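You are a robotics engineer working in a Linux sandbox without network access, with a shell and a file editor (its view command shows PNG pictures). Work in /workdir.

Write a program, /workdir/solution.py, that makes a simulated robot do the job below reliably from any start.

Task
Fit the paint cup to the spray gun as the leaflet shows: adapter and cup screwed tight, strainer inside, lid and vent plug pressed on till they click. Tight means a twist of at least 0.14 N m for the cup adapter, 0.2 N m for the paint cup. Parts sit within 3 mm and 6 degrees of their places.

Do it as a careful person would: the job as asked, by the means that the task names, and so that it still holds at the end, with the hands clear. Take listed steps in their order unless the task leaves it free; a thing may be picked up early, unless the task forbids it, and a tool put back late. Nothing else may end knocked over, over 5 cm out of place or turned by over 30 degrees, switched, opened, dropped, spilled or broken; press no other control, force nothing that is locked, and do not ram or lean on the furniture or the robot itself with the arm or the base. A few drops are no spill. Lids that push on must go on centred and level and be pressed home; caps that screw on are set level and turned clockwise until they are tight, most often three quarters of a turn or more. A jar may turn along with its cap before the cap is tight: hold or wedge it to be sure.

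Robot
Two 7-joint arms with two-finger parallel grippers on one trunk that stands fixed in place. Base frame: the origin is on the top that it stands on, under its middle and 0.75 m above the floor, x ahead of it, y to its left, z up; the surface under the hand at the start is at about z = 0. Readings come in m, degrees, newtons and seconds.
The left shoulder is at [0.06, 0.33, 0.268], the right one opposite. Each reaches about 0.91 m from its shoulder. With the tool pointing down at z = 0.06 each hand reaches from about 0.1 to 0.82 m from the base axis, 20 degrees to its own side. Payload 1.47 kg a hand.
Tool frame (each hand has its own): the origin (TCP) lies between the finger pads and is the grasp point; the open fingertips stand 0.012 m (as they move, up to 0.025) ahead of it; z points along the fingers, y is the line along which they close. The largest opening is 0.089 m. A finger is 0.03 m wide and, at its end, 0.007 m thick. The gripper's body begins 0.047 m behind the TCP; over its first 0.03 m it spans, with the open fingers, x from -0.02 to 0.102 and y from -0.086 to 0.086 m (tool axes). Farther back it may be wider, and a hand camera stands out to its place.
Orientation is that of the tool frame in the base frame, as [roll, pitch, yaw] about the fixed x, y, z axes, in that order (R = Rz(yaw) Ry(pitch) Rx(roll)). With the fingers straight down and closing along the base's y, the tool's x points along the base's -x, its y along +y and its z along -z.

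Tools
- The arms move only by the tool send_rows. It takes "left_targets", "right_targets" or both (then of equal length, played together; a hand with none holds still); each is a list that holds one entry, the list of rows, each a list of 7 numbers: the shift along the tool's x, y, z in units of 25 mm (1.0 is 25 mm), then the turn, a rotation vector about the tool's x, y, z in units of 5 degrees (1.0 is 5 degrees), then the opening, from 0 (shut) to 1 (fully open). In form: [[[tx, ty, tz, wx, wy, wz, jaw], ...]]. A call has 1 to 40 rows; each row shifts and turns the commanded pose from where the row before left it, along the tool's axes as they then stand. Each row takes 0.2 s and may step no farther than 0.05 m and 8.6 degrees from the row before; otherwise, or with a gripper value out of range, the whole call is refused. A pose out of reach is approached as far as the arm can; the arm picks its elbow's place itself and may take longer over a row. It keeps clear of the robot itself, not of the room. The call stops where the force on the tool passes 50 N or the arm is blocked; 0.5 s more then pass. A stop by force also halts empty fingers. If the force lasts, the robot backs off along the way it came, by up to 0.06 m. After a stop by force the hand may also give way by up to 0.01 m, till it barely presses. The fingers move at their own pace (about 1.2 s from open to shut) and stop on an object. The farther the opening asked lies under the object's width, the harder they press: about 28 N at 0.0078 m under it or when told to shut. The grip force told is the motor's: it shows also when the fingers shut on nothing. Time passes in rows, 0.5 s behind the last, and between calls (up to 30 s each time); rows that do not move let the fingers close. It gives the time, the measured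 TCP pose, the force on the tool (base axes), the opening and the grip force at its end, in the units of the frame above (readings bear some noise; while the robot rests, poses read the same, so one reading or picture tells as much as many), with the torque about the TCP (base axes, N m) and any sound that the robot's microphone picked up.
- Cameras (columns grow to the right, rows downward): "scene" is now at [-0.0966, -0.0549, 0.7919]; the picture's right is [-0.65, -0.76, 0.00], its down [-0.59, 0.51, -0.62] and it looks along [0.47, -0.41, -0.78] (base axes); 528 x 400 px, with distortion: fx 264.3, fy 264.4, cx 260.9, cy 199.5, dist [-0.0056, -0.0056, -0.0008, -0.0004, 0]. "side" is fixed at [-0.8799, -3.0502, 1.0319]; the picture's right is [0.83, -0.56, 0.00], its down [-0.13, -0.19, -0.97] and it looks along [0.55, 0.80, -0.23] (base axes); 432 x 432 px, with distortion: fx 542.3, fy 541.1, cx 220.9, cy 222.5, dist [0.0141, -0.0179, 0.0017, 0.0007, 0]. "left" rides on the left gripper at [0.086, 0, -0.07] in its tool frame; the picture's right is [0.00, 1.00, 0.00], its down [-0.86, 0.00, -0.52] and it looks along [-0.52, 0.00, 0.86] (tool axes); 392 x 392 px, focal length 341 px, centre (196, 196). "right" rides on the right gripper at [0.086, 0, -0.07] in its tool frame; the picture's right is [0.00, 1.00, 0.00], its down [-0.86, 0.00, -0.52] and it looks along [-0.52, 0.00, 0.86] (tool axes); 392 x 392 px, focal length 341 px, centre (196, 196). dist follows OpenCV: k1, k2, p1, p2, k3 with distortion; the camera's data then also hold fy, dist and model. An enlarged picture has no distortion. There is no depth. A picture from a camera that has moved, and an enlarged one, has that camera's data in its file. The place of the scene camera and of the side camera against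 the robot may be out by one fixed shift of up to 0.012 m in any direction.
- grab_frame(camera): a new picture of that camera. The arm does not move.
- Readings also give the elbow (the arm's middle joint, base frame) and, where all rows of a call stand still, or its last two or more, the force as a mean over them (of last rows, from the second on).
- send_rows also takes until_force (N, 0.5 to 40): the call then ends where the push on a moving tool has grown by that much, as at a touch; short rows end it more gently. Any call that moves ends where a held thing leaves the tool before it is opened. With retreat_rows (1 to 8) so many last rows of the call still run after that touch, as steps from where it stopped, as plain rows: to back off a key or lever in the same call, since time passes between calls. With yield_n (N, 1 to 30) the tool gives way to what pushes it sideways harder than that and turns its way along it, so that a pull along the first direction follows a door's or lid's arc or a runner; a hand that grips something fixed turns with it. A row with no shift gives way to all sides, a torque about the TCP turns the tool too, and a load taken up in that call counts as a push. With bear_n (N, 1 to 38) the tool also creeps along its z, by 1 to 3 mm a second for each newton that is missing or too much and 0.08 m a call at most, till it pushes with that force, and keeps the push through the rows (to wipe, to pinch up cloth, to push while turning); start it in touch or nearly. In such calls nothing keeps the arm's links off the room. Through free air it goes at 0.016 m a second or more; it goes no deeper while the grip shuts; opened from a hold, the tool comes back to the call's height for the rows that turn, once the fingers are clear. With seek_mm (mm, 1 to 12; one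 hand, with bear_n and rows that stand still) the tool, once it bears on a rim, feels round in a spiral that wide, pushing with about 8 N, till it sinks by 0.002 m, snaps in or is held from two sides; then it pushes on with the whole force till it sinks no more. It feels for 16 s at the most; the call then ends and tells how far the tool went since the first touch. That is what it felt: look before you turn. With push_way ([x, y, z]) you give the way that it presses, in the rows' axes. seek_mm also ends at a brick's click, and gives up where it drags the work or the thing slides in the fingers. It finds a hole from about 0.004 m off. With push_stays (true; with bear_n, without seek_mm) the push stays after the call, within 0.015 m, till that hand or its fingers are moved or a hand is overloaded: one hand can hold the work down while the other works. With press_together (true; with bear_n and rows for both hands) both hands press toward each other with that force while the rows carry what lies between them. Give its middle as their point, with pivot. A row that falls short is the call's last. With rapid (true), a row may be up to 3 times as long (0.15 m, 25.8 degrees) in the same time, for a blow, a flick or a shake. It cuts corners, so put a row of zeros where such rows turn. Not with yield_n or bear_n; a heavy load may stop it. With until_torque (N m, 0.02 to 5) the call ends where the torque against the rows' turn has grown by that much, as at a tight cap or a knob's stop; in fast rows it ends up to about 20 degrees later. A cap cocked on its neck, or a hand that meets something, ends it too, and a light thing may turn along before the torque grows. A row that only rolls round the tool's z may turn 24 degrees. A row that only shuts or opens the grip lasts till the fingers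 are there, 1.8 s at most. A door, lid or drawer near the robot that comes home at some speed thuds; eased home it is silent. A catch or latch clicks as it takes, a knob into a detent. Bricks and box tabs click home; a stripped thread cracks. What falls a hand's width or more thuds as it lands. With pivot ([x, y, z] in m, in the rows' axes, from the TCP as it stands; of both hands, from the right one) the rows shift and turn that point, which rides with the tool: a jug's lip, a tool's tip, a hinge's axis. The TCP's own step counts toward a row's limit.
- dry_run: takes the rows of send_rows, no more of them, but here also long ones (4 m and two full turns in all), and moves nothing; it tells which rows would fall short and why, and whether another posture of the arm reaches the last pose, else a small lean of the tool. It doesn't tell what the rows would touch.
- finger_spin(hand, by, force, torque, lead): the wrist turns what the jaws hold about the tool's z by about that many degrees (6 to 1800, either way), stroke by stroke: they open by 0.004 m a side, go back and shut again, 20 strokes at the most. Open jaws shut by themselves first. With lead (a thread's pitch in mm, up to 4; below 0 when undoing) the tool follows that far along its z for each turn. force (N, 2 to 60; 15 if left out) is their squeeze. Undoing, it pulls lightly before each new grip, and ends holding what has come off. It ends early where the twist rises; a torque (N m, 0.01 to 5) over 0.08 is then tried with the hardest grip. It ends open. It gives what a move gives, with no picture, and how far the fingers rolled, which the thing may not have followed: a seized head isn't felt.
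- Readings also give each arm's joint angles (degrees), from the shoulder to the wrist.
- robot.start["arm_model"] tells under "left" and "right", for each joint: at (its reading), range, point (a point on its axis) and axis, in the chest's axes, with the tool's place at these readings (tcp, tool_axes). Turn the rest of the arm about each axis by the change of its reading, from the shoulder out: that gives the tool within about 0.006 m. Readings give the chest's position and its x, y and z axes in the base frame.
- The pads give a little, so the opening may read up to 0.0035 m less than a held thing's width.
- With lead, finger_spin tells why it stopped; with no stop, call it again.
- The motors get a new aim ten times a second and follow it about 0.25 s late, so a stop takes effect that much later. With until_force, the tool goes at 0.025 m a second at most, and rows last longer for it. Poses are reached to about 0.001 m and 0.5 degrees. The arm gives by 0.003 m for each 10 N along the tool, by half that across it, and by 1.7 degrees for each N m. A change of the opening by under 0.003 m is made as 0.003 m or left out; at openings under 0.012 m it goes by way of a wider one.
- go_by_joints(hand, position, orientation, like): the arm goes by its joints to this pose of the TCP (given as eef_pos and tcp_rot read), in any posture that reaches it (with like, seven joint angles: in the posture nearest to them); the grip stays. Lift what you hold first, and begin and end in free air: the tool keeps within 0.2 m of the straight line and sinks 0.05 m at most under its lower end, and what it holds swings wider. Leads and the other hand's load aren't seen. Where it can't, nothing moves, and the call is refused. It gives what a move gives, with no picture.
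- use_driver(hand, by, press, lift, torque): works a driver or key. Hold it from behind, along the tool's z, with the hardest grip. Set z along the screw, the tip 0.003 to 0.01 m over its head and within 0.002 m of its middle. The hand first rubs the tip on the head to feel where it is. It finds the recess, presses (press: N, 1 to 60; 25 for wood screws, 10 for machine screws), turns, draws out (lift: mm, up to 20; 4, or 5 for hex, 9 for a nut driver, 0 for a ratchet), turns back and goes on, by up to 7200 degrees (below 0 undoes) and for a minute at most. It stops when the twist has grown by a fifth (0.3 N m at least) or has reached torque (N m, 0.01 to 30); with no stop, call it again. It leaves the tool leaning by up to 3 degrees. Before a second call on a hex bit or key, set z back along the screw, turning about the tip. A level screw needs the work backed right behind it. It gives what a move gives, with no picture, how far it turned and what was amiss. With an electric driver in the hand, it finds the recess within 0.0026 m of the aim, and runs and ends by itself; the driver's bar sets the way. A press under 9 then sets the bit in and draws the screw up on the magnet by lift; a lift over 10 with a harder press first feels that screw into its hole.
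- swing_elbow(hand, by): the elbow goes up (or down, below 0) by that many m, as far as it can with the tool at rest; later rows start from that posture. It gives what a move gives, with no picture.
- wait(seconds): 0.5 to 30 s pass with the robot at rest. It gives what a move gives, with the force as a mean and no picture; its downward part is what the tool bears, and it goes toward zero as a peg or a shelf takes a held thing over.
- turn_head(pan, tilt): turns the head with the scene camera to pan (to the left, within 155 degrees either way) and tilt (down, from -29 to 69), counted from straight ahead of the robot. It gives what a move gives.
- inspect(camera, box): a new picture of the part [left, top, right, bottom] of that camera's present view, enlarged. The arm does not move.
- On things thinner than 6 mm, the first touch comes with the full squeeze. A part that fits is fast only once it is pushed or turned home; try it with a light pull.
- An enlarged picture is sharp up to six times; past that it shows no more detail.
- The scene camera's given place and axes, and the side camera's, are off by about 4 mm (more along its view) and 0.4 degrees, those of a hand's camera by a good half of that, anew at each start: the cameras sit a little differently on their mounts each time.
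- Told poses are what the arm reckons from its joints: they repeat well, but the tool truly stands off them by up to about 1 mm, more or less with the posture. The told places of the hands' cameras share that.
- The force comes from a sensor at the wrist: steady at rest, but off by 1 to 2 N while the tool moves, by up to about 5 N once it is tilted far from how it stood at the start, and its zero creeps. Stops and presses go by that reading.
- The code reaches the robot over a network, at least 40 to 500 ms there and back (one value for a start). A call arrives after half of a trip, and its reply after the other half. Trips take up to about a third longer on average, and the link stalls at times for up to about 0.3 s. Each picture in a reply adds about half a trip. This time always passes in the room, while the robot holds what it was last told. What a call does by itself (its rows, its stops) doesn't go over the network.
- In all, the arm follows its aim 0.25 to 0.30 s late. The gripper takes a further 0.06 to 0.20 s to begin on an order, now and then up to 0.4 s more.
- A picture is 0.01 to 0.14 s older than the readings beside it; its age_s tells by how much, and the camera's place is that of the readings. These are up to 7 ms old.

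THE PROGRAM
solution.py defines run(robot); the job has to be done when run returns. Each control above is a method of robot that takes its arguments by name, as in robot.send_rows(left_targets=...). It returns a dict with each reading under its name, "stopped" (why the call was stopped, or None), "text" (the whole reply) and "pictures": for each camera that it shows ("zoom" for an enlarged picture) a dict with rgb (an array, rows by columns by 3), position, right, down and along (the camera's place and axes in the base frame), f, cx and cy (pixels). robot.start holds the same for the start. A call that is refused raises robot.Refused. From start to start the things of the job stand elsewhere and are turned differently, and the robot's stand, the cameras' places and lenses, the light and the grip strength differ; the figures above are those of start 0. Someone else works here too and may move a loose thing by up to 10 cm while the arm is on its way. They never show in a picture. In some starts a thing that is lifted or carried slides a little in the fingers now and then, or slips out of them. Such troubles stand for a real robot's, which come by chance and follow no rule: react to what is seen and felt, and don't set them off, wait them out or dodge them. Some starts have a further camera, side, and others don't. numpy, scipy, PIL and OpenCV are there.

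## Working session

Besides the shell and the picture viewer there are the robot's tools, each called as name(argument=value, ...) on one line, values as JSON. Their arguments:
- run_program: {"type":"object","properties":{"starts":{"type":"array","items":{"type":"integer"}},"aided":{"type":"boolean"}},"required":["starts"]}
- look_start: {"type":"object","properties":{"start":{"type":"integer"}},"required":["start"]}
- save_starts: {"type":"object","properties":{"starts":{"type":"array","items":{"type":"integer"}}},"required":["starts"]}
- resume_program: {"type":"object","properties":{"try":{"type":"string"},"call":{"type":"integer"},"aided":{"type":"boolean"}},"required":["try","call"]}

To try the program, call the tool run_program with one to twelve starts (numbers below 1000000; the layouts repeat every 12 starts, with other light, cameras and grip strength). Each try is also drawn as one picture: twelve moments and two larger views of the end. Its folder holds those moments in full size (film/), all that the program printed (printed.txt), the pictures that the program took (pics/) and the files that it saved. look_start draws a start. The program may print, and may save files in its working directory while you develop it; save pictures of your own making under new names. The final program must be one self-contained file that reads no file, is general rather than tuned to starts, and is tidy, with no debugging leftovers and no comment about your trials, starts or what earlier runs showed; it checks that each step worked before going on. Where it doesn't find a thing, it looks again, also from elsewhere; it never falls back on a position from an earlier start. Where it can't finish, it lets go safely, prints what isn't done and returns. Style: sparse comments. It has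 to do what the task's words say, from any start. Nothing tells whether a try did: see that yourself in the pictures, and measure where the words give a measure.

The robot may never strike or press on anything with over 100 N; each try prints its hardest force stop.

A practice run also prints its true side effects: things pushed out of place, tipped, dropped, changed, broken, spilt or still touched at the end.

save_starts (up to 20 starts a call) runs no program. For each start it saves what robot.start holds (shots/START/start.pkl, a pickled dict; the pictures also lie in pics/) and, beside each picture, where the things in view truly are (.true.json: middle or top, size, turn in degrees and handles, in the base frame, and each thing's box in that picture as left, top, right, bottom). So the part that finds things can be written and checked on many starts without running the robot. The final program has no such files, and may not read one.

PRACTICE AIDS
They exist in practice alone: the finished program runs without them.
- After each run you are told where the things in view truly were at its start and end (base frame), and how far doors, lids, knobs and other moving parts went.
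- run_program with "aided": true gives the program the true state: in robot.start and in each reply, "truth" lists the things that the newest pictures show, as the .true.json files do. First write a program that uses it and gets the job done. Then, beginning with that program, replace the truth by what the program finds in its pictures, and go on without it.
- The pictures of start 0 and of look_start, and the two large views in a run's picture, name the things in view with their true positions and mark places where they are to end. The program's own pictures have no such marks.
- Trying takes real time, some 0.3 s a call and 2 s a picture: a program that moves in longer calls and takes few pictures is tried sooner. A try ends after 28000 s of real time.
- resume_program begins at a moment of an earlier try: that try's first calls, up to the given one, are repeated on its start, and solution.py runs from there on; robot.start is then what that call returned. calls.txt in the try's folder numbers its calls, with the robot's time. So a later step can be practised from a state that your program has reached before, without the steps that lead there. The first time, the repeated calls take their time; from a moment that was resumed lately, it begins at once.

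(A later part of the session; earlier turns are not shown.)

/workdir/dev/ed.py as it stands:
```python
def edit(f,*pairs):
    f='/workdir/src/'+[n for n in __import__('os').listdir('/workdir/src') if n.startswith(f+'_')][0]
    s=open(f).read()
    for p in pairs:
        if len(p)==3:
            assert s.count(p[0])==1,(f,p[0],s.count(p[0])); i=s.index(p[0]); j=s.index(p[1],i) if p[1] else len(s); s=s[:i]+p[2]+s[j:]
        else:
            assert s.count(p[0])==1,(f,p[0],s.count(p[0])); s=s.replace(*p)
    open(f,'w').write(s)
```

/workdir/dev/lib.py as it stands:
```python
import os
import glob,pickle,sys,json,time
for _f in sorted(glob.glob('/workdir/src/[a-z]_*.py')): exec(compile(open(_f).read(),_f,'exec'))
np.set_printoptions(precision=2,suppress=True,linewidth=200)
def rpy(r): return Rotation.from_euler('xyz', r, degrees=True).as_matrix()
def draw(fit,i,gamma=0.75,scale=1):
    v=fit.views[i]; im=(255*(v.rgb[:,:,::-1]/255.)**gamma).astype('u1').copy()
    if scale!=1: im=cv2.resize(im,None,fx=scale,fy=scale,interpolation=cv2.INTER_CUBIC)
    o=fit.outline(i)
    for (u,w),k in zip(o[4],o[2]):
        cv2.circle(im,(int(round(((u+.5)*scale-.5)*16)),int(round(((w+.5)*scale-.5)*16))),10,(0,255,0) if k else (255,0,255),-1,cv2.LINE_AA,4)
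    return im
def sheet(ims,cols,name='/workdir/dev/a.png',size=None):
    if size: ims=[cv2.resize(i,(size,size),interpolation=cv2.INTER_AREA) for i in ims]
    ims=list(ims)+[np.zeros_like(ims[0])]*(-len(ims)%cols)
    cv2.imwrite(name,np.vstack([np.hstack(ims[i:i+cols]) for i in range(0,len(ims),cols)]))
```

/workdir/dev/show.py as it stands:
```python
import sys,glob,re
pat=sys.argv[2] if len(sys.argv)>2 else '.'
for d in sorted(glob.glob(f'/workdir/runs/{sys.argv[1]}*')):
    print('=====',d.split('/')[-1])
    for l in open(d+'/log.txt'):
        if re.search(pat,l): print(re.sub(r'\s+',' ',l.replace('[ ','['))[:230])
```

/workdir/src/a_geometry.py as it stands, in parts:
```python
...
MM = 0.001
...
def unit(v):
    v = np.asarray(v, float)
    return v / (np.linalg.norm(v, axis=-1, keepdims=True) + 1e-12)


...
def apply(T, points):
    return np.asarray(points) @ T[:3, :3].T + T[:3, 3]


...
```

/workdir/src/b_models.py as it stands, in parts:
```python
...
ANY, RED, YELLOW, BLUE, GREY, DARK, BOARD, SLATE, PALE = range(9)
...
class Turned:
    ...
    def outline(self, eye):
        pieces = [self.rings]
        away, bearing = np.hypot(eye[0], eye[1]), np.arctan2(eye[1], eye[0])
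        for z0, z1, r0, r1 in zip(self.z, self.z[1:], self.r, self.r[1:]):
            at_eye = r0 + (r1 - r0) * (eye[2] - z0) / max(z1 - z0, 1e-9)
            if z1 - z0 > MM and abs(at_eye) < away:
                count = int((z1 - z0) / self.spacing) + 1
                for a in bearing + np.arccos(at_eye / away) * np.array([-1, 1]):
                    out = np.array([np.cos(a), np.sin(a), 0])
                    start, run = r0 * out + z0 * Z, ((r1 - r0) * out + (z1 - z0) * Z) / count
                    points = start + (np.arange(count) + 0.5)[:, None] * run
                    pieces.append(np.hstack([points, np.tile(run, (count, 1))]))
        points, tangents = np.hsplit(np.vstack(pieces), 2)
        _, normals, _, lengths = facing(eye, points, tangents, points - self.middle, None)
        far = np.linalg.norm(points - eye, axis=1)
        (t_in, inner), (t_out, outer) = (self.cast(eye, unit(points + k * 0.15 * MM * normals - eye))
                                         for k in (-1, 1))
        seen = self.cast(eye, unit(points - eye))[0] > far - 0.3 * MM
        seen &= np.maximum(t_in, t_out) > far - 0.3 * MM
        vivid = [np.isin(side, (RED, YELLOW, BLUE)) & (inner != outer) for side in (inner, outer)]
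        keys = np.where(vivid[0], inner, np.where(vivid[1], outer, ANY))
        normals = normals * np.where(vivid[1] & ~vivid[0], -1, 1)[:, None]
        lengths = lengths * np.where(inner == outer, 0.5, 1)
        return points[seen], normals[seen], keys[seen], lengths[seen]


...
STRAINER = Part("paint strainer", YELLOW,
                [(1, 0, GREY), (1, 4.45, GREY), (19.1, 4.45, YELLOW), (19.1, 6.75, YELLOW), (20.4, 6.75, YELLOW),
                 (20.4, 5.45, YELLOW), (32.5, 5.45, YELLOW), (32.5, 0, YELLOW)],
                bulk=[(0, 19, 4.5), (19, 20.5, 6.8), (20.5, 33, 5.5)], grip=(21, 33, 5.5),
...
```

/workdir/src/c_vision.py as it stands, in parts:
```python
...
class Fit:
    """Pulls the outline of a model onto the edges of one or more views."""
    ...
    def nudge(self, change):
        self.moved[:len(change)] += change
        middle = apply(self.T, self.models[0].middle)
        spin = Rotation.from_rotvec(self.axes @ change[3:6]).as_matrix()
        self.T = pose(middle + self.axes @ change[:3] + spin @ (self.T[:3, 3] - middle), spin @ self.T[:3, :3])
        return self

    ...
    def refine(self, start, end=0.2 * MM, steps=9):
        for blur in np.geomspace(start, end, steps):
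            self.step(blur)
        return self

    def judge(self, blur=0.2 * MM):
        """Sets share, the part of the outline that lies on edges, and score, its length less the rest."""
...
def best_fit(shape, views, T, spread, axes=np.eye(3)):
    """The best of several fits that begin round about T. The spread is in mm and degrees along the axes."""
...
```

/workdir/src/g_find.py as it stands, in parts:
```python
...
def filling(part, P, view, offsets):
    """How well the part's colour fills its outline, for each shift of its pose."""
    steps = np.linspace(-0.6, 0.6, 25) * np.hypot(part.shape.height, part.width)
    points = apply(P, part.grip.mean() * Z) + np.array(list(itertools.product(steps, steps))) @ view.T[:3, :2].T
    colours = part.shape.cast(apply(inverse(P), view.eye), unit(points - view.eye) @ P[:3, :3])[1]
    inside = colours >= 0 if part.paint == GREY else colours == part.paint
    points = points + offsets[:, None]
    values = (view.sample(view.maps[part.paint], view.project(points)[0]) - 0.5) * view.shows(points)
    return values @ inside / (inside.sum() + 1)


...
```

```bash
cd /workdir && cat dev/sheet.py; python dev/show.py 022_start1[5-7] 'held' | grep -v '^=====' | head -5; grep -n "strainer" runs/022_start1*/log.txt | head; ls dev/*.py | tr '\n' ' '; cat dev/t29.py
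```

```text
import cv2,glob,sys,numpy as np
d=sys.argv[1]; d=sorted(glob.glob(f'/workdir/runs/{d}*'))[-1] if '/' not in d else d
ims=[]
for n in sys.argv[2:]:
    f=(glob.glob(f'{d}/fits/{int(n):02d}_*') if n.isdigit() else glob.glob(f'{d}/{n}'))[0]; im=cv2.imread(f)
    if n.isdigit(): parts=np.hsplit(im,im.shape[1]//392)
    else: parts=[cv2.resize(im,(392,392),interpolation=cv2.INTER_AREA)]
    for p in parts:
        p=p.copy(); cv2.putText(p,n[-14:],(4,16),0,.55,(0,0,255),1); ims.append(p)
c=min(4,len(ims)); ims+=[ims[0]*0]*(-len(ims)%c)
cv2.imwrite('/workdir/dev/a.png',np.vstack([np.hstack(ims[i:i+c]) for i in range(0,len(ims),c)]))
[90 134s] fit 7 held share 0.64 [0.64] [350.81 -207.8 107.43] z[0.89 0.45 -0.02] moved [0.33 -0.19 -0.26] [-0.13 -0.7 -0.04] 
[95 149s] fit 8 held share 0.67 [0.67] [364.01 -297.7 233.51] z[0. 0. 1.] moved [0.04 -0.01 -0.35] [-0. 0.15 -0. ] 
[99 156s] fit 10 held share 0.68 [0.68] [354.02 -314.68 211.82] z[0. 0. 1.] moved [0.02 -0.01 -0.21] [-0.03 0.06 -0.01] 
[105 170s] fit 11 held share 0.69 [0.69] [364.7 -297.45 181.99] z[0. -0. 1.] moved [-0.02 0.01 -0.16] [-0.05 -0.03 -0.02] 
[151 337s] fit 15 held_slid share 0.75 [0.75] [225.77 -209.88 68.43] z[-0.06 -0.04 1. ] moved [-0.1 -0.17 -1.08] [0.07 -3.96 0.01] 
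runs/022_start12/log.txt:51:[149 331s] == done pick paint strainer
runs/022_start12/log.txt:67:[181 373s] == done fasten paint strainer
runs/022_start13/log.txt:51:[177 343s] == done pick paint strainer
runs/022_start13/log.txt:68:[217 390s] == done fasten paint strainer
runs/022_start14/log.txt:60:[212 385s] == done pick paint strainer
runs/022_start14/log.txt:77:[256 434s] == done fasten paint strainer
runs/022_start15/log.txt:46:[151 337s] == done pick paint strainer
runs/022_start15/log.txt:53:[171 373s] bring TROUBLE the paint strainer cannot be brought to its place as it was held
runs/022_start15/log.txt:54:[171 373s] insert TROUBLE the paint strainer cannot be brought to its place as it was held
runs/022_start15/log.txt:72:[217 417s] == done pick paint strainer
dev/base.py dev/build.py dev/camoff.py dev/ed.py dev/fing.py dev/geo.py dev/geo2.py dev/geo3.py dev/hooks.py dev/kin.py dev/lay.py dev/lib.py dev/mock.py dev/sheet.py dev/show.py dev/t1.py dev/t10.py dev/t11.py dev/t12.py dev/t13.py dev/t14.py dev/t15.py dev/t16.py dev/t17.py dev/t18.py dev/t19.py dev/t2.py dev/t20.py dev/t21.py dev/t22.py dev/t23.py dev/t24.py dev/t25.py dev/t26.py dev/t27.py dev/t28.py dev/t29.py dev/t3.py dev/t30.py dev/t31.py dev/t32.py dev/t33.py dev/t34.py dev/t35.py dev/t36.py dev/t37.py dev/t38.py dev/t39.py dev/t4.py dev/t40.py dev/t5.py dev/t6.py dev/t7.py dev/t8.py dev/t9.py dev/x1.py dev/x2.py dev/x3.py dev/x4.py dev/x5.py dev/x6.py dev/x7.py exec(open('/workdir/dev/lib.py').read())
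import re
N={p.name:p for p in PARTS}
def mkview(v):
    w=View(v[0],v[1],v[2]); w.front=cv2.resize(v[3].astype('f4'),(392,392),interpolation=cv2.INTER_NEAREST); return w
if __name__=='__main__':
  for f in sorted(glob.glob(f'runs/{sys.argv[1]}/data/id*.pkl')):
    name,vs,spot,sup=pickle.load(open(f,'rb'))
    if name[-4:].strip() not in sys.argv[2]: continue
    n=int(f.split('id')[-1][:-4]); old=re.search(rf'fit {n} id_\w+ share ([\d.]+).*\n.*centre \[(.*?)\] tilt ([\d.]+)',open(os.path.dirname(f)+'/../log.txt').read())
    views=[mkview(v) for v in vs]; t=time.time(); fit=identify(N[name],views,spot,[Block(T,h) for T,h in sup]); c=apply(fit.T,N[name].shape.middle)*1000
    dev=np.linalg.norm(c-np.array(old.group(2).split(),float))
    if abs(fit.share-float(old.group(1)))>.04 or dev>1.5 or fit.share<.55: print(f.split('/')[1][4:],n,name[-4:],old.group(1),'->',round(fit.share,2),c.round(),'tilt',old.group(3),round(angle(fit.T[:3,2],Z)),'col',round(colouring(N[name],fit.T,views),2),f'{time.time()-t:.1f}s')
```

```bash
cd /workdir && sed -n 44,60p runs/022_start15/log.txt | cut -c1-220; python dev/sheet.py 022_start15 14 15 16 17 20 21 22 23; cat dev/t40.py | head -40
```

```text
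[151 337s] fit 15 held_slid share 0.75 [0.75] [ 225.77 -209.88   68.43] z[-0.06 -0.04  1.  ] moved [-0.1  -0.17 -1.08] [ 0.07 -3.96  0.01]
[151 337s]     err [-0.19  0.46  1.14] tilt 4.0 1 0.5s
[151 337s] == done pick paint strainer
[158 346s] fit 16 held_slid share 0.68 [0.68] [ 369.47 -302.2   251.73] z[-0.24  0.23  0.94] moved [-1.13 -0.11  1.71] [ -0.04 -19.52  -0.01]
[158 346s]     err [ 1.48 -1.34 -0.46] tilt 19.3 4 0.6s
[163 357s] fit 17 held_slid share 0.70 [0.7] [ 365.73 -299.03  261.31] z[-0.1   0.11  0.99] moved [-0.01  0.06 -9.03] [ 0.04  8.28 -0.01]
[163 357s]     err [-1.94  0.75  7.88] tilt 8.4 24 0.7s
[168 371s] touch {} load [ 173.99 -231.52 -166.31] F [ 0.3 -0.2  0.5] M [0.01 0.01 0.  ]
[171 373s] == done lay
[171 373s] bring TROUBLE the paint strainer cannot be brought to its place as it was held
[171 373s] insert TROUBLE the paint strainer cannot be brought to its place as it was held
[176 377s] board [ 278.02 -292.26    8.06] z[ 0. -0.  1.] 0.3s
[183 383s] board [ 277.21 -292.55    8.09] z[ 0. -0.  1.] 0.3s
[183 385s] gun (array([ 364.32, -297.35,  176.  ]), array([-1.  , -0.07, -0.  ])) 1.1s
[190 391s] fit 18 <genexpr> share 0.18 [0.18 0.18] [ 364.62 -297.75  184.56] z[-0.02 -0.01  1.  ] moved [-0.01 -0.56  2.55] [ 0.56 -1.08  0.  ]
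[190 391s]     err [ 177.31 -212.91  195.3 ] tilt 1.2 82
[190 391s] fit 19 <genexpr> share 0.18 [0.18 0.18] [ 364.62 -297.75  184.56] z[-0.02 -0.01  1.  ] moved [-0.01 -0.56  2.55] [ 0.56 -1.08  0.  ]
exec(open('/workdir/dev/t29.py').read().split("if __name__")[0])
acc=[]
for f in sorted(glob.glob('runs/02[02]*/data/f*.pkl')):
    d=pickle.load(open(f,'rb'))
    if d['name']!='paint strainer' or d['tag']!='sight_load': continue
    v=mkview(d['views'][0]); P=d['fit']; u=unit(apply(P,0.01*Z)-v.eye)
    if abs(u@P[:3,2])>.75 or np.linalg.norm(apply(P,STRAINER.shape.middle)-d['truth'][d['name']]['centre'])>2*MM: continue
    n=-unit(u-P[:3,2]*(u@P[:3,2])); z=np.arange(0,20,.25); pts=P[:3,3]+n*4.5*MM+z[:,None]*MM*P[:3,2]
    y=v.sample(v.b-v.a,v.project(pts[None])[0])[0]; acc.append(y-np.median(y))
print(len(acc)); print(np.c_[z,np.median(acc,0)][np.median(acc,0)>.03].T)
```

View /workdir/dev/a.png

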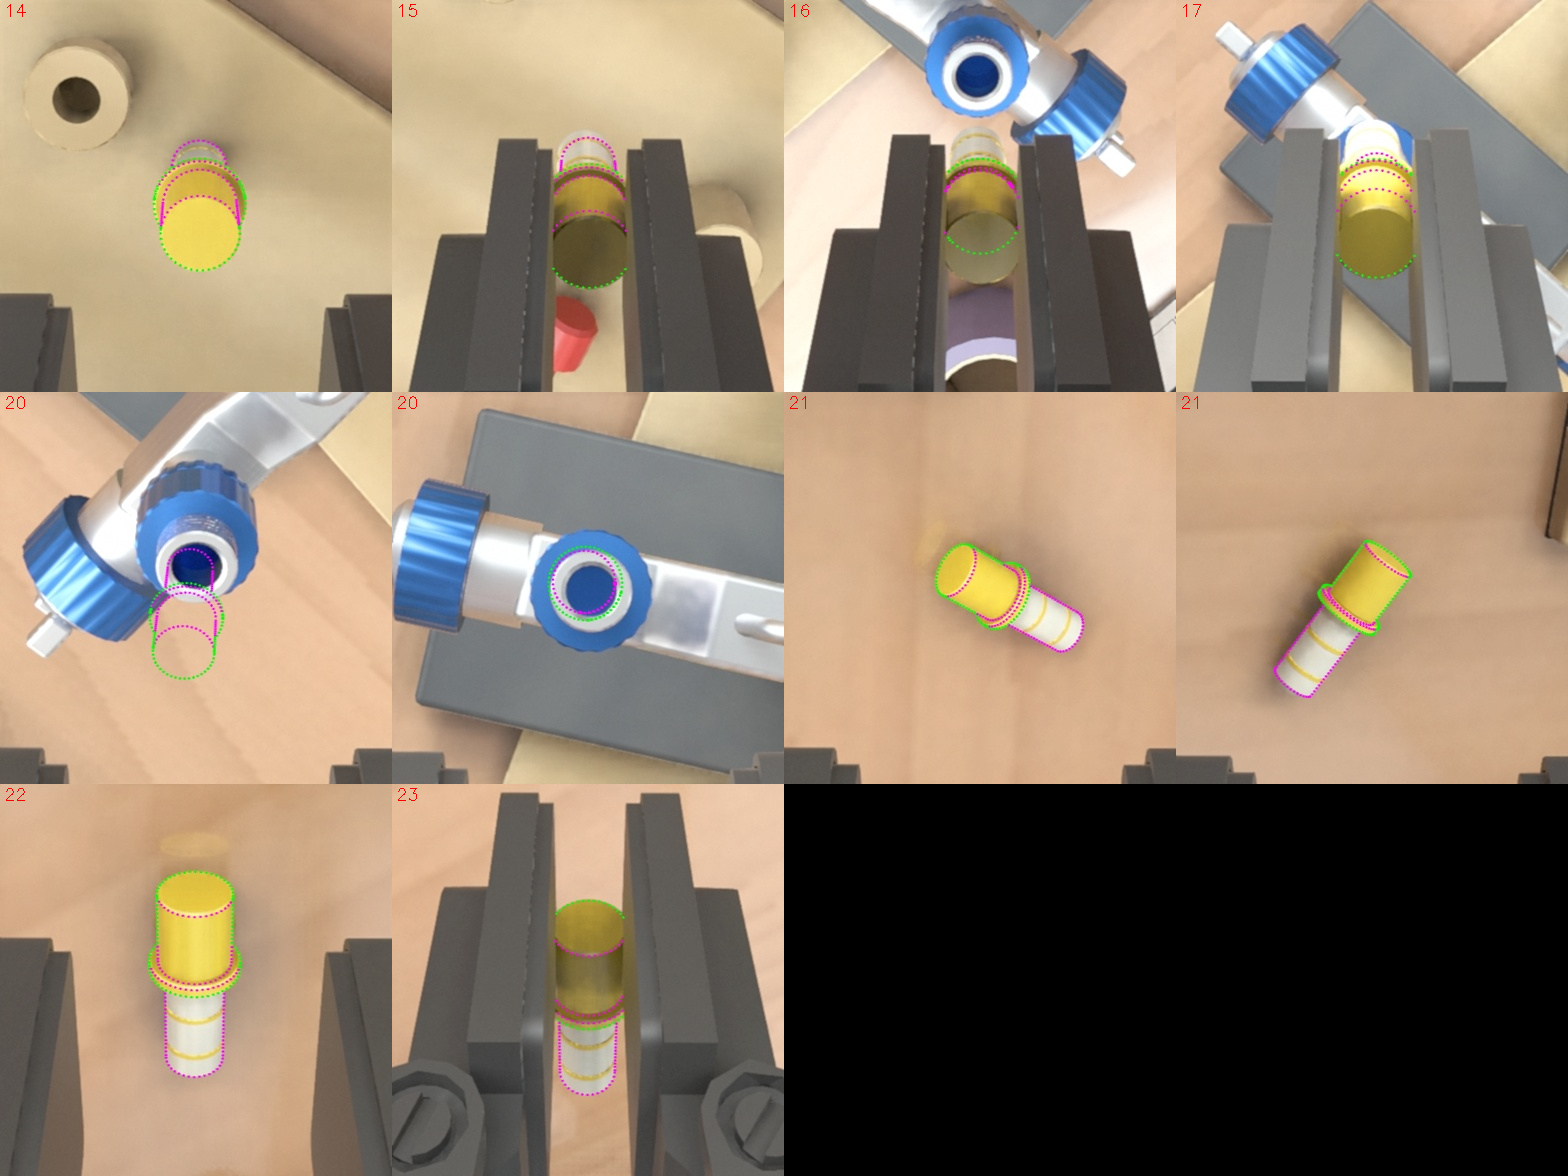

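```bash
cd /workdir && export OMP_NUM_THREADS=1 && cat dev/lib.py | head -20 && python - <<'E'
exec(open('dev/ed.py').read())
edit('b',('''                [(1, 0, GREY), (1, 4.45, GREY), (19.1, 4.45, YELLOW), (19.1, 6.75, YELLOW), (20.4, 6.75, YELLOW),
                 (20.4, 5.45, YELLOW), (32.5, 5.45, YELLOW), (32.5, 0, YELLOW)],''',
'''                [(1, 0, GREY), (1, 4.45, GREY), (4.7, 4.45, YELLOW), (5.4, 4.45, GREY), (11.7, 4.45, YELLOW),
                 (12.5, 4.45, GREY), (17.7, 4.45, YELLOW), (19.1, 4.45, YELLOW), (19.1, 6.75, YELLOW),
                 (20.4, 6.75, YELLOW), (20.4, 5.45, YELLOW), (32.5, 5.45, ANY), (32.5, 0, ANY)],'''),
('''        vivid = [np.isin(side, (RED, YELLOW, BLUE)) & (inner != outer) for side in (inner, outer)]
''','''        differ = (inner != outer) & (inner != ANY) & (outer != ANY)
        vivid = [np.isin(side, (RED, YELLOW, BLUE)) & differ for side in (inner, outer)]
'''))
edit('g',("colours == part.paint","np.isin(colours, (part.paint, ANY))"))
E
time python dev/t36.py 1
```

```text
import os
import glob,pickle,sys,json,time
for _f in sorted(glob.glob('/workdir/src/[a-z]_*.py')): exec(compile(open(_f).read(),_f,'exec'))
np.set_printoptions(precision=2,suppress=True,linewidth=200)
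def rpy(r): return Rotation.from_euler('xyz', r, degrees=True).as_matrix()
def draw(fit,i,gamma=0.75,scale=1):
    v=fit.views[i]; im=(255*(v.rgb[:,:,::-1]/255.)**gamma).astype('u1').copy()
    if scale!=1: im=cv2.resize(im,None,fx=scale,fy=scale,interpolation=cv2.INTER_CUBIC)
    o=fit.outline(i)
    for (u,w),k in zip(o[4],o[2]):
        cv2.circle(im,(int(round(((u+.5)*scale-.5)*16)),int(round(((w+.5)*scale-.5)*16))),10,(0,255,0) if k else (255,0,255),-1,cv2.LINE_AA,4)
    return im
def sheet(ims,cols,name='/workdir/dev/a.png',size=None):
    if size: ims=[cv2.resize(i,(size,size),interpolation=cv2.INTER_AREA) for i in ims]
    ims=list(ims)+[np.zeros_like(ims[0])]*(-len(ims)%cols)
    cv2.imwrite(name,np.vstack([np.hstack(ims[i:i+cols]) for i in range(0,len(ims),cols)]))
paint strainer 88 share [0.51 0.85] | still: lat [0.2 0.5 4.5] ax [0.3 0.5 5.9] tilt [ 0.3  0.6 15.4] slid0.02 | slid: lat [0.3 0.8 2.7] ax [ 0.6  1.5 11.6] tilt [ 0.3  1.2 17.5]
     [('15f17', [4.5, 2.4, 2.7]), ('17f16', [0.6, 0.7, 1.6]), ('16f16', [1.4, 0.8, 1.3]), ('16f18', [0.1, 1.3, 1.3])]
real	2m14.229s
user	3m59.198s
sys	0m0.361s
```

```bash
cd /workdir && export OMP_NUM_THREADS=1 && cat > dev/v1.py <<'E'
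def held_fit(shape, view, T, tool):
    def axes_along(direction):
        y = tool[:3, 1]
        x = unit(np.cross(y, direction) + 1e-3 * tool[:3, 0])
        return np.array([x, y, np.cross(x, y)]).T

    sight, falling = axes_along(apply(T, shape.middle) - view.eye), axes_along(-Z)
    fits = [Fit(shape, [view], T, [2 * MM, 0.3 * MM, 8 * MM, 0.3, 9, 0.3], falling)
            .nudge(np.append(sight[:, 0] @ falling * slide * MM, np.radians([0, tilt, 0]))).refine(1.5 * MM).judge()
            for slide in range(-15, 16, 3) for tilt in (-12, 0, 12)]
    kept = best_fit(shape, [view], T, [0.8, 0.3, 0.25, 0.3, 1.5, 0.3], sight)
    def merit(fit): return fit.merit() - fit.share + fit.score / (kept.length + 1e-6)
    slid = max(fits, key=merit)
    return slid if merit(slid) > merit(kept) + 0.05 else kept
E
(time python dev/t36.py 01234 > dev/o1.txt; time python dev/t36.py 01234 v1 > dev/o2.txt) > dev/time.txt 2>&1 &
sed -n '/^--- 35[3-9] /,/^--- 36[0] /p' runs/022_start13/full.txt | grep -v -E 'joint|chest|head pan|elbow|^right_|truth' | cut -c1-250 | head -80; grep -n -A12 'done pick vent plug' runs/022_start13/log.txt | cut -c1-200 | head -40
```

```text
--- 353 send_rows {'right_targets': (4, array([  4.64,   8.05, -59.28,   0.  ,   0.  ,   0.  ]), 0.0)}
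time: 640.7
left_eef_pos: [-0.1273, 0.2221, 0.9711]
left_tcp_rot: [83.6, -38.8, -56.2]
left_ft_force: [-1.1, 0.7, -0.1]
left_torque: [0.11, 0.13, 0.17]
left_opening: 0.0399
left_grasp_force: 0.1
time: 643.1
left_eef_pos: [-0.1273, 0.2221, 0.9711]
left_tcp_rot: [83.6, -38.8, -56.2]
left_ft_force: [-1.1, 0.8, -0.2]
left_torque: [0.11, 0.14, 0.18]
left_opening: 0.0399
left_grasp_force: 0.2
time: 644.9
left_eef_pos: [-0.1274, 0.2221, 0.9711]
left_tcp_rot: [83.6, -38.8, -56.2]
left_ft_force: [-1.0, 0.7, -0.3]
left_torque: [0.09, 0.15, 0.16]
left_opening: 0.0399
left_grasp_force: 0.0
time: 646.5
left_eef_pos: [-0.1274, 0.2221, 0.9711]
left_tcp_rot: [83.6, -38.8, -56.2]
left_ft_force: [-1.0, 0.7, -0.3]
left_torque: [0.09, 0.15, 0.16]
left_opening: 0.0399
left_grasp_force: 0.0
heard: thud
stopped (right hand): the held thing left the tool; the commanded pose is now the measured one
--- 357 wait {'seconds': 1.5}
time: 648.7
left_eef_pos: [-0.1273, 0.2221, 0.9711]
left_tcp_rot: [83.6, -38.8, -56.2]
left_ft_force: [-1.1, 0.8, -0.2]
left_mean force: [-1.07, 0.84, -0.23]
left_torque: [0.1, 0.14, 0.19]
left_opening: 0.0399
left_grasp_force: 0.1
heard: thud
time: 649.5
left_eef_pos: [-0.1273, 0.2221, 0.9711]
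left_tcp_rot: [83.6, -38.8, -56.2]
left_ft_force: [-1.2, 0.8, -0.2]
left_torque: [0.11, 0.13, 0.19]
left_opening: 0.0399
left_grasp_force: 0.1
stopped (right hand): the held thing left the tool; the commanded pose is now the measured one
time: 650.6
left_eef_pos: [-0.1274, 0.2221, 0.9711]
left_tcp_rot: [83.6, -38.8, -56.2]
left_ft_force: [-1.1, 0.8, -0.1]
left_torque: [0.11, 0.12, 0.19]
left_opening: 0.0399
left_grasp_force: 0.1
130:[353 671s] == done pick vent plug
131-[356 678s] go_by_joints stopped: stopped (right hand): the held thing left the tool; the commanded pose is now the measured one
132-[356 678s] go_by_joints heard thud
133-[357 680s] wait heard thud
134-[357 680s] follow TROUBLE the vent plug slipped out of the hand
135-[357 680s] lay TROUBLE the vent plug slipped out of the hand
136-[357 680s] fetch TROUBLE the vent plug slipped out of the hand
137-[358 680s] go_by_joints stopped: stopped (right hand): the held thing left the tool; the commanded pose is now the measured one
138-[358 680s] joint miss [ 3.99  2.31  1.96  0.24 10.64 -9.55  5.07]
139-[358 680s] follow TROUBLE the right arm left its way (stopped (right hand): the held thing left the tool; the commanded pose is now the measured one)
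140-[368 689s] board [ 267.54 -285.58    8.09] z[-0. -0.  1.] 0.3s
141-[377 697s] board [ 267.71 -286.2     8.12] z[ 0. -0.  1.] 0.3s
142-[377 699s] gun (array([ 297.4 , -263.61,  176.01]), array([-0.11, -0.99, -0.  ])) 1.1s
```

```bash
cd /workdir && sed -n 120,130p runs/022_start13/log.txt | cut -c1-260; sed -n '/^--- 35[1-9] /,/^--- 36[0] /p' runs/022_start13/full.txt | grep -E '^---|right_(eef|tcp|open|grasp)|heard|stopped' | cut -c1-250 | head -60; ls runs/022_start13; cat runs/022_start13/printed.txt | tail
```

```text
[327 621s] touch {'bear_n': 14} tip [ -0.61   0.62 106.44] F [-3.7  0.3 14.3] M [0.02 0.17 0.  ]
[333 626s] fit 38 check_on_gun share 0.85 [0.85] [ 297.21 -263.32  267.31] z[-0.  0.  1.] moved [-0.29  0.67  0.31] [-0.04 -0.02 -0.  ]
[333 626s]     err [-0.79  0.68 -0.19] tilt 0.0 0
[333 626s] == done fasten cup lid
[333 626s] saved s333.pkl
[333 626s] grasp None 0.1s
[333 627s] grasp None 0.3s
[333 645s] rescue (np.float64(2.35), 'right', (np.float64(36.552715951047354), np.float64(103.73895772757757)), np.float64(0.026000000000000002), '[ 216.32 -295.77   40.41] z[ 0.13 -0.58 -0.8 ]') 16.7s
[347 665s] fit 39 pick share 0.87 [0.87] [ 225.01 -293.46   15.77] z[-0.74 -0.68 -0.01] moved [-0.37  0.64  0.3 ] [ 0.32 -0.35 -0.04]
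[347 665s]     err [-0.06  0.04 -0.31] tilt 90.5 90
[353 671s] == done pick vent plug
--- 351 send_rows {'right_targets': (1, array([0., 0., 0., 0., 0., 0.]), 0.0)}
right_eef_pos: [0.215, -0.2957, 0.0408]
right_tcp_rot: [179.8, -36.6, -76.1]
right_opening: 0.0204
right_grasp_force: 27.7
--- 352 send_rows {'right_targets': (4, array([  1.49,   0.58, -19.06,   0.  ,   0.  ,   0.  ]), 0.0)}
right_eef_pos: [0.2124, -0.2855, 0.0568]
right_tcp_rot: [179.8, -36.6, -76.1]
right_opening: 0.0204
right_grasp_force: 28.1
--- 353 send_rows {'right_targets': (4, array([  4.64,   8.05, -59.28,   0.  ,   0.  ,   0.  ]), 0.0)}
right_eef_pos: [0.1975, -0.2566, 0.1082]
right_tcp_rot: [179.8, -36.6, -76.1]
right_opening: 0.0204
right_grasp_force: 27.6
--- 354 go_by_joints {'hand': 'right', 'position': [0.15679774475921038, -0.2063737630732655, 0.11089226910853303], 'orientation': [172.85667933997843, -30.516780620618277, -64.30991441453646], 'like': [94.97893846293715, 8.936520274799234, -19.60543
right_eef_pos: [0.157, -0.2063, 0.1107]
right_tcp_rot: [172.9, -30.6, -64.3]
right_opening: 0.0204
right_grasp_force: 28.1
--- 355 go_by_joints {'hand': 'right', 'position': [0.1488877031660262, -0.05629547903667331, 0.14400610371660788], 'orientation': [-172.1000399530751, -2.9431631525921955, -65.87417114476858], 'like': [91.72670447540206, -1.338264260646374, -10.4182
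right_eef_pos: [0.1489, -0.0572, 0.1437]
right_tcp_rot: [-172.2, -3.0, -65.8]
right_opening: 0.0204
right_grasp_force: 27.5
--- 356 go_by_joints {'hand': 'right', 'position': [0.11779957882851833, 0.07428682840989026, 0.2624204704432491], 'orientation': [-157.88664383332022, 25.024057819657397, -60.0922836695112], 'like': [88.47447048786697, -11.61304879609198, -1.2310106
right_eef_pos: [0.1179, 0.0735, 0.2633]
right_tcp_rot: [-157.9, 24.8, -60.3]
right_opening: 0.0
right_grasp_force: 22.5
heard: thud
stopped (right hand): the held thing left the tool; the commanded pose is now the measured one
--- 357 wait {'seconds': 1.5}
right_eef_pos: [0.1179, 0.0735, 0.2632]
right_tcp_rot: [-158.0, 24.8, -60.3]
right_opening: 0.0
right_grasp_force: 22.6
heard: thud
--- 358 go_by_joints {'hand': 'right', 'position': [0.1923175671599625, 0.10495158051874491, 0.3047234286634976], 'orientation': [-140.3018858588336, 25.55652842497348, -48.503556924506434], 'like': [84.90739966193742, -13.913348834249964, -3.4601921
right_eef_pos: [0.1179, 0.0735, 0.2632]
right_tcp_rot: [-158.0, 24.8, -60.3]
right_opening: 0.0
right_grasp_force: 22.5
stopped (right hand): the held thing left the tool; the commanded pose is now the measured one
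--- 359 go_by_joints {'hand': 'right', 'position': [0.1923175671599625, 0.10495158051874491, 0.3047234286634976], 'orientation': [-140.3018858588336, 25.55652842497348, -48.503556924506434], 'like': [84.90739966193742, -13.913348834249964, -3.4601921
right_eef_pos: [0.1921, 0.1038, 0.3039]
right_tcp_rot: [-140.7, 25.4, -48.5]
right_opening: 0.0
right_grasp_force: 22.8
--- 360 go_by_joints {'hand': 'right', 'position': [0.22442705391035542, 0.11481648136631845, 0.3280475527189002], 'orientation': [-132.32907984018547, 23.946701504579654, -43.09403209247465], 'like': [83.04418617084153, -14.992911623566618, -4.37494
calls.txt
data
film
film.png
fits
full.txt
log.txt
pics
printed.txt
s137.pkl
s217.pkl
s274.pkl
s333.pkl
s81.pkl
solution.py
Looking again: the vent plug slipped out of the hand.
Looking again: the vent plug is not to be found.
Looking again: the vent plug is not to be found.
Looking again: the vent plug is not to be found.
Looking again: the vent plug is not to be found.
Stopped, as the vent plug is not to be found. Not fitted: vent plug.
```

```bash
cd /workdir && grep -H -E 'Looking|Stopped' runs/02[012]*/printed.txt | sed 's/runs.//; s/.printed.txt//' | cut -c1-150; cat dev/o1.txt
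```

```text
020_start0:Looking again: the cup lid is not where it was.
020_start1:Looking again: the gun is not where it was.
020_start10:Looking again: the right hand stopped 15 mm short (None).
020_start10:Looking again: the top of the cup lid is not where it should be.
020_start10:Looking again: the left hand stopped 12 mm short (stopped in row 3 (left hand): the arm was blocked (forearm on something outside); the co
020_start10:Looking again: the left hand stopped 12 mm short (stopped in row 3 (left hand): the arm was blocked (forearm on something outside); the co
020_start10:Looking again: the left hand stopped 14 mm short (stopped in row 4 (left hand): the arm was blocked (forearm on something outside); the co
020_start11:Looking again: there is no place to lay the cup adapter down.
020_start11:Looking again: there is no place to lay the cup adapter down.
020_start11:Looking again: there is no place to lay the cup adapter down.
020_start11:Looking again: there is no place to lay the cup adapter down.
020_start11:Looking again: there is no place to lay the cup adapter down.
020_start11:Stopped, as there is no place to lay the cup adapter down. Not fitted: cup adapter, paint strainer, paint cup, cup lid, vent plug.
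020_start2:Looking again: no free way for the arm.
020_start2:Looking again: no free way for the arm.
020_start2:Looking again: no free way for the arm.
020_start2:Looking again: no free way for the arm.
020_start2:Looking again: no free way for the arm.
020_start2:Stopped, as no free way for the arm. Not fitted: vent plug.
020_start4:Looking again: the paint cup is not where it was.
020_start4:Looking again: no free way for the arm.
020_start5:Looking again: the paint cup is not to be found.
020_start5:Looking again: the paint cup is not to be found.
020_start5:Looking again: the vent plug is not where it was.
020_start7:Looking again: the left hand stopped 15 mm short (None).
020_start7:Looking again: the left hand stopped 14 mm short (None).
020_start7:Looking again: the right hand stopped 5 mm short (None).
020_start7:Looking again: the left hand stopped 12 mm short (None).
020_start7:Looking again: the right hand stopped 13 mm short (None).
020_start7:Stopped, as the left hand stopped 12 mm short (None). Not fitted: cup adapter, paint strainer, paint cup, cup lid, vent plug.
020_start8:Looking again: the cup adapter does not sit right.
020_start9:Looking again: the right hand stopped 60 mm short (None).
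020_start9:Looking again: no free way for the arm.
020_start9:Looking again: the right hand stopped 54 mm short (None).
020_start9:Looking again: the right arm finds no way.
020_start9:Looking again: the right arm finds no way.
020_start9:Stopped, as the right arm finds no way. Not fitted: cup adapter, paint strainer, paint cup, cup lid, vent plug.
022_start12:Looking again: the cup lid slipped out of the hand.
022_start13:Looking again: the vent plug slipped out of the hand.
022_start13:Looking again: the vent plug is not to be found.
022_start13:Looking again: the vent plug is not to be found.
022_start13:Looking again: the vent plug is not to be found.
022_start13:Looking again: the vent plug is not to be found.
022_start13:Stopped, as the vent plug is not to be found. Not fitted: vent plug.
022_start14:Looking again: the cup adapter is not where it was.
022_start15:Looking again: the paint strainer cannot be brought to its place as it was held.
022_start15:Looking again: the vent plug does not sit right.
022_start16:Looking again: the paint cup is not where it was.
022_start18:Looking again: the vent plug does not sit right.
022_start20:Looking again: the paint cup does not sit right.
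022_start20:Looking again: the vent plug is not where it was.
022_start20:Looking again: the vent plug does not sit right.
022_start22:Looking again: the cup lid cannot be taken where it lies.
022_start22:Looking again: the cup lid cannot be taken where it lies.
022_start22:Looking again: the cup lid cannot be taken where it lies.
022_start22:Looking again: the cup lid cannot be taken where it lies.
022_start22:Looking again: the cup lid cannot be taken where it lies.
022_start22:Stopped, as the cup lid cannot be taken where it lies. Not fitted: cup lid, vent plug.
022_start23:Looking again: the vent plug is not where it was.
022_start23:Looking again: the vent plug cannot be taken where it lies.
022_start23:Looking again: the vent plug cannot be taken where it lies.
022_start23:Looking again: the vent plug cannot be taken where it lies.
022_start23:Looking again: the vent plug cannot be taken where it lies.
022_start23:Stopped, as the vent plug cannot be taken where it lies. Not fitted: vent plug.
```

View /workdir/runs/022_start13/film.png

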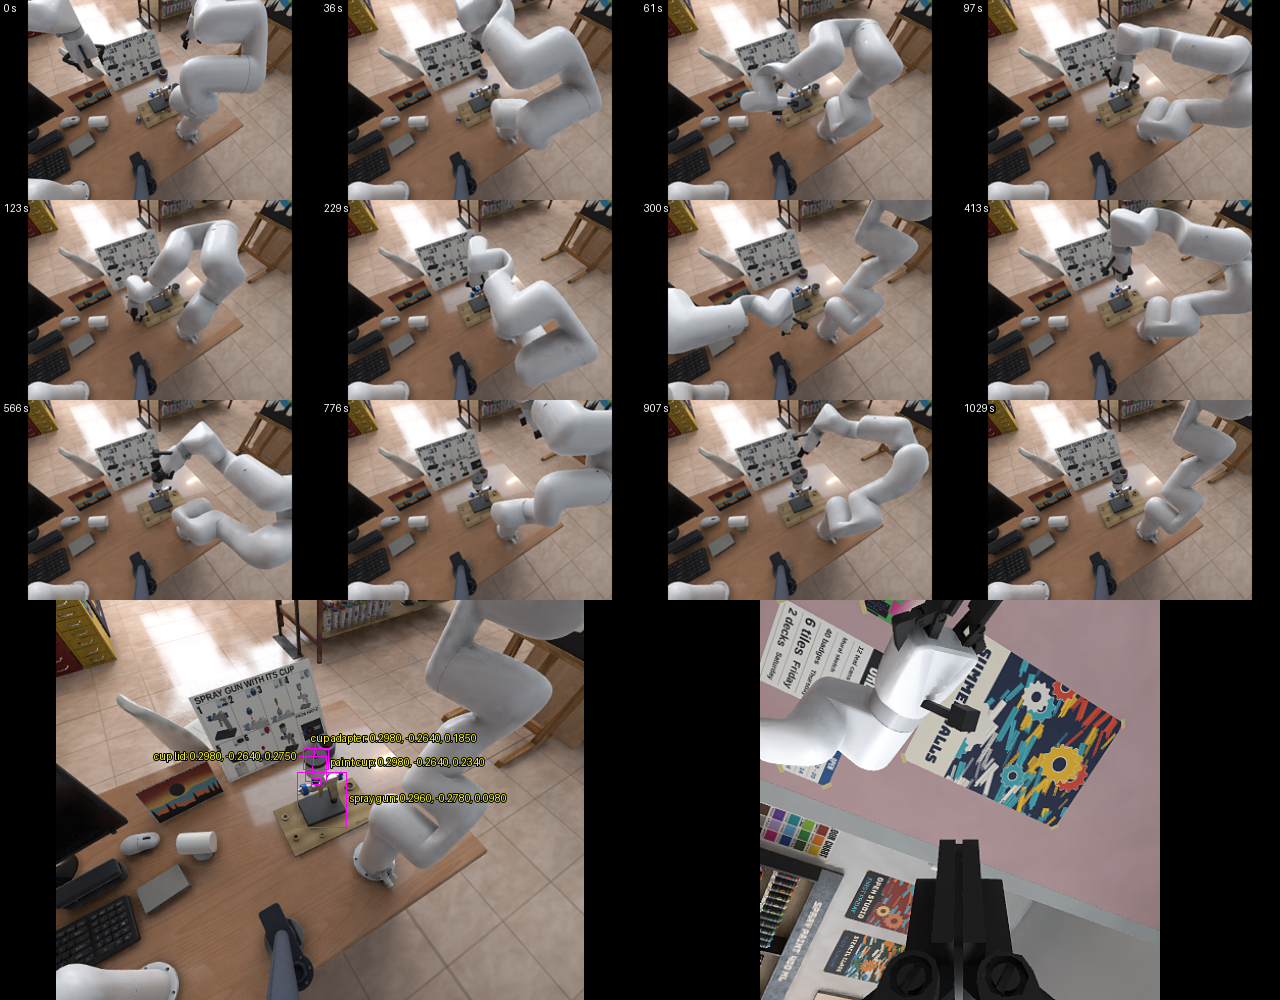

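```bash
cd /workdir && cat dev/t39.py; python dev/t39.py 022 | cut -c1-220 | head -70; cat dev/x7.py
```

```text
import re,sys,glob,numpy as np
np.set_printoptions(precision=1,suppress=True)
for d in sorted(glob.glob(f'/workdir/runs/{sys.argv[1]}*')):
    full=open(d+'/full.txt').read().split('--- ')[1:]; C={int(c.split()[0]):c for c in full}
    def rd(n,k,side): return np.array(re.search(side+'_'+k+r': \[(.*?)\]',C[n]).group(1).split(','),float)
    print('==',d[-7:]); seq=[]
    for l in open(d+'/log.txt'):
        m=re.match(r'\[(\d+) .*touch (\{.*?\}) load \[(.*?)\]',l)
        if m:
            n=int(m.group(1)); side='left' if 'left_targets' in C[n][:80] else 'right'; w=np.array(m.group(3).split(),float)
            if w[2]<-50: continue
            if not seq or n!=seq[-1][0]+1: k=n-1; base=rd(k,'ft_force',side)
            seq.append((n,'S' if 'seek' in m.group(2) else '',w[2],rd(n,'ft_force',side)-base,rd(n,'eef_pos',side)*1000))
        if 'done insert' in l:
            if len(seq)>1: print(' | '.join(f"{s[1]}{s[2]:.1f} F{s[3]} {(s[4]-seq[-1][4])[:2]}" for s in seq))
            seq=[]
== start12
25.5 F[-0.2 -0.4  0.4] [0.5 0.9] | 25.4 F[-0.1 -0.2  0.8] [0.6 0.7] | 25.6 F[ 0.1 -0.2  0.2] [0.5 0.7] | 25.5 F[-0.4 -0.2  0.5] [0.5 0.6] | S21.4 F[0.1 2.7 0.4] [0. 0.]
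== start13
99.8 F[-0.2  0.2  0.1] [0.4 0.5] | 92.9 F[-0.1  0.4  1.5] [0. 0.]
== start14
24.6 F[-0.4  0.1  0.2] [ 0.  -0.1] | 24.2 F[-0.2 -0.2  0.4] [0. 0.]
105.3 F[0.6 0.7 0.2] [ 1.9 -2.2] | 106.3 F[0.6 0.1 0.1] [ 1.4 -3. ] | S102.1 F[3.8 1.5 1.5] [0. 0.]
== start15
7.7 F[ 0.1 -0.5 -0.4] [0.1 0.3] | 3.6 F[0.1 0.1 0.7] [0. 0.]
24.3 F[ 0.3 -0.6  0.4] [ 0.3 -0.4] | 24.4 F[-0.1 -0.6  0.9] [0. 0.]
106.0 F[-0.1  0.4  0.7] [-5.2 -0.1] | 105.0 F[ 0.1  0.4 -0.3] [-5.2  0.2] | S101.9 F[-1.9  1.8  6.2] [0. 0.]
== start16
26.0 F[0.2 0.  1.1] [0.3 0.8] | 26.0 F[-0.5  0.   1.3] [-0.2  0.3] | 25.2 F[-0.4 -0.7 -0.1] [-0.4 -0.6] | 25.6 F[ 0.1 -0.7  1.1] [-0.8  0.1] | S21.7 F[-1.6 -2.2  0.8] [0. 0.]
== start17
22.4 F[-0.3 -0.1 -0.1] [ 0.6 -0.6] | 6.0 F[-0.5 -0.3  0.6] [0. 0.]
26.1 F[-0.1  0.1  1.1] [-0.8  1.6] | 26.1 F[-0.1  0.   0.9] [-0.7  1.4] | 26.1 F[0.  0.4 0.9] [-0.3  0.7] | 25.9 F[-0.4  0.2  0.4] [-0.6  0.7] | S21.8 F[ 0.5 -1.5  0.3] [0. 0.]
== start18
21.8 F[-0.5  0.   0.2] [ 2.9 -0.8] | 21.9 F[-0.3  0.1  0.6] [ 3.1 -0.7] | 21.1 F[-0.4  0.2  0.3] [ 2.  -0.2] | 21.1 F[-0.6 -0.3  0.7] [ 2.  -0.1] | S3.0 F[-0.1  0.   0.5] [0. 0.]
99.0 F[ 0.1  0.2 -0.2] [ 0.  -0.5] | 92.1 F[-0.1  0.1  0.7] [0. 0.]
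106.2 F[ 1.5 -0.4 -0.5] [-6.9  3.2] | 106.5 F[ 0.1 -0.6  0.1] [-6.7  3.7] | S102.8 F[-1.4 -2.4  4.9] [0. 0.]
== start19
106.3 F[-0.4  0.2  0.2] [ 0.8 -0.5] | 102.3 F[0.7 0.1 1.4] [0.1 0.1] | 102.3 F[0.6 0.  1.3] [0. 0.]
== start20
-1.3 F[-0.3 -0.6  1. ] [ 0.8 -0.3] | -1.3 F[-0.6 -0.8  1.3] [ 0.8 -0.2] | -1.7 F[-0.4 -0.1  0.5] [0. 0.]
105.5 F[ 0.4 -0.6  0.7] [-3.  -0.7] | 105.5 F[ 0.  -0.3  0.8] [-3.3 -0.9] | S101.1 F[-0.3  0.7  1. ] [0. 0.]
104.9 F[0.1 0.2 0.2] [-0.2 -0.3] | 100.3 F[-0.3 -0.7  1.5] [0. 0.]
== start21
104.9 F[0.3 1.1 0.6] [-0.2  0. ] | 105.0 F[0.  1.3 0.8] [-0.4 -0.2] | 103.7 F[-0.1  0.6 -0.5] [0.4 0. ] | 101.0 F[0.  0.2 0.6] [0. 0.]
== start22
25.7 F[-0.1  0.   0.4] [1.9 0.3] | 25.7 F[ 0.1 -0.2  0.7] [2.  0.3] | 25.9 F[-0.1 -0.2  0.9] [ 1.5 -0.4] | 25.9 F[0.2 0.1 0.7] [ 1.8 -0.4] | S21.4 F[-0.7 -4.4  0.1] [0. 0.]
== start23
99.3 F[ 0.  -0.3  0.2] [ 2.8 -0.3] | 93.0 F[0.2 0.  1. ] [0. 0.]
def run(robot):
    job=Job(robot); job.middle=np.array([.27,-.29,.008]); job.beyond=lambda:[box((-900,900),(-900,900),(0,-5))]
    R,L=job.arms; out=[]; job.board=pose(job.middle); job.gun=pose([.27,-.29,.176])
    job.travel(L); job.travel(R)
    def rows(T0,poses,jaw):
        r=[]
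        for T in poses:
            S=inverse(T0)@T; r.append([*(S[:3,3]/.025).tolist(),*(Rotation.from_matrix(S[:3,:3]).as_rotvec(degrees=True)/5).tolist(),jaw]); T0=T
        return r
    for arm,col,bear in ((L,L,-10),(R,L,-25)):
        c=col.chain.shoulder*[1,1,0]
        for yaw in range(0,360,45):
            Rm=turn(Z,bear+yaw)@DOWN; T0=pose(c+.27*heading(bear)+.22*Z,Rm)
            cost,q,_=postures(arm,T0[None],job.obstacles(arm),arm.balls(),60,True)
            if not len(q): continue
            try: job.travel(arm,q[0])
            except Trouble as e: print(e); continue
            for gape in (.02,.06):
                arm.jaws(gape)
                for z in (.03,.09,.16):
                  for tilt in (0,35):
                    Rt=turn(np.cross(Z,heading(bear)),tilt)@Rm
                    A=pose(c+.27*heading(bear)+z*Z,Rt); B=pose(c+.05*heading(bear)+z*Z,Rt)
                    path=[A]+[between(A,B,k/30) for k in range(1,31)]
                    r=robot.dry_run(**{arm.side+'_targets':[rows(arm.T,path,gape/WIDEST)]})
                    out.append(dict(side=arm.side,yaw=yaw,gape=arm.opening,z=z,tilt=tilt,path=path,q=arm.q,qo=job.other(arm).q,c=c,text=r['text']))
        job.travel(arm)
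    pickle.dump(out,open('out.pkl','wb'))
import pickle
```

```bash
cd /workdir && ls runs/022_start18/*.pkl runs/022_start15/*.pkl; grep -n -E 'saved|grasp|== done|touch' runs/022_start18/log.txt | tail -22 | cut -c1-200; cat dev/o1.txt; sed -n 1,12p dev/x6.py
```

```text
runs/022_start15/s127.pkl
runs/022_start15/s197.pkl
runs/022_start15/s261.pkl
runs/022_start15/s313.pkl
runs/022_start15/s376.pkl
runs/022_start15/s481.pkl
runs/022_start15/s528.pkl
runs/022_start15/s72.pkl
runs/022_start18/s125.pkl
runs/022_start18/s192.pkl
runs/022_start18/s252.pkl
runs/022_start18/s309.pkl
runs/022_start18/s381.pkl
runs/022_start18/s432.pkl
runs/022_start18/s77.pkl
118:[302 589s] touch {} tip [ -0.07   0.5  107.54] F [0.6 0.3 0.6] M [-0.03  0.1  -0.01]
120:[303 594s] touch {'bear_n': 14} tip [ -1.67  -0.79 106.14] F [-2.2 -1.2 13.9] M [-0.08  0.22  0.03]
123:[309 599s] == done fasten cup lid
124:[309 599s] saved s309.pkl
125:[309 611s] grasp 3.42 right (np.int64(45), np.int64(100)) hold [-23.19   0.    31.67] gape 29 pick 0.76 [ 192.51 -261.77   48.73] z[ 0.12 -0.7  -0.71] [ 41. -25.  26. 166. -16.  75. 151.] 9.4s
130:[326 632s] == done pick vent plug
139:[344 655s] touch {} load [ -0.6    0.42 106.15] F [ 2.2 -0.5 -0.5] M [ 0.    0.01 -0.04]
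142:[354 665s] touch {} load [ -0.57  -0.14 106.47] F [ 1.1 -0.8  0.1] M [-0.03  0.06 -0.06]
143:[355 687s] touch {'bear_n': 6, 'seek_mm': 3} load [ -8.82   0.06 102.76] F [-0.4 -2.6  4.9] M [-0.16  0.11 -0.09]
144:[355 687s]    text: time: 646.5 | the right tool went since the first touch: [0.007, -0.0039, -0.0038]
145:[358 690s] == done insert
159:[381 712s] saved s381.pkl
160:[381 713s] grasp 1.42 right (np.int64(0), np.int64(180)) hold [-0.    0.   33.48] gape 29 pick 0.17 [ 346.07 -305.74  316.34] z[ 0.01 -0.04 -1.  ] [ -13.  -38.   13.  125.    6.   91. -111.] 0.2s
165:[396 728s] == done pick vent plug
174:[413 754s] touch {} load [  0.3    0.18 100.53] F [0.8 0.6 0.8] M [-0.08  0.12  0.01]
175:[416 756s] == done insert
178:[423 764s] touch {} tip [ -0.63  -0.87 119.64] F [0.8 0.7 0.6] M [-0.08  0.13  0.  ]
179:[424 767s] touch {'bear_n': 14} tip [ -1.14  -0.62 119.14] F [ 0.4  0.9 13.8] M [-0.06  0.15  0.01]
180:[425 771s] touch {'bear_n': 22} tip [ -1.24  -0.53 118.94] F [-0.1  0.9 21.6] M [-0.09  0.13  0.  ]
182:[426 774s] touch {'bear_n': 30} tip [ -1.06  -0.26 117.75] F [ 0.   0.9 29.6] M [-0.07  0.13 -0.01]
185:[432 780s] == done fasten vent plug
186:[432 780s] saved s432.pkl
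def hop(arm,q):
    T=arm.chain.forward(q)[0][0]; q0=arm.q.copy()
    try:
        arm.call("go_by_joints", hand=arm.side, position=T[:3, 3].tolist(), orientation=Rotation.from_matrix(T[:3, :3]).as_euler("xyz", degrees=True).tolist(), like=np.degrees(q).tolist())
        note('OK ',np.degrees(q).round(),'miss',np.degrees(arm.q-q).round(),T[:3,3]); return True
    except Trouble as e:
        note('NO ',np.degrees(q).round(),T[:3,3],'agil',arm.chain.agility(q)); return False
def run(robot):
    job=restore(robot,'/workdir/runs/016_start6/s11.pkl'); arm=job.arms[0]; arm.part=PLUG; arm.hold=pose([0,0,0.0347],DOWN); arm.gape=0; del job.places[PLUG]
    q0=arm.q.copy()
    put=plan_put(arm,PLUG,arm.hold,[job.seat(PLUG)],job.obstacles(arm),0.025,0.052); note(np.degrees(put.q))
    goals=[np.radians(g) for g in ([8,-38,0,125,0,85,50],[8,-38,0,125,100,-60,0],[8,-38,0,125,170,-80,-120],[30,-38,-20,125,130,40,-20])]+[put.q]
```

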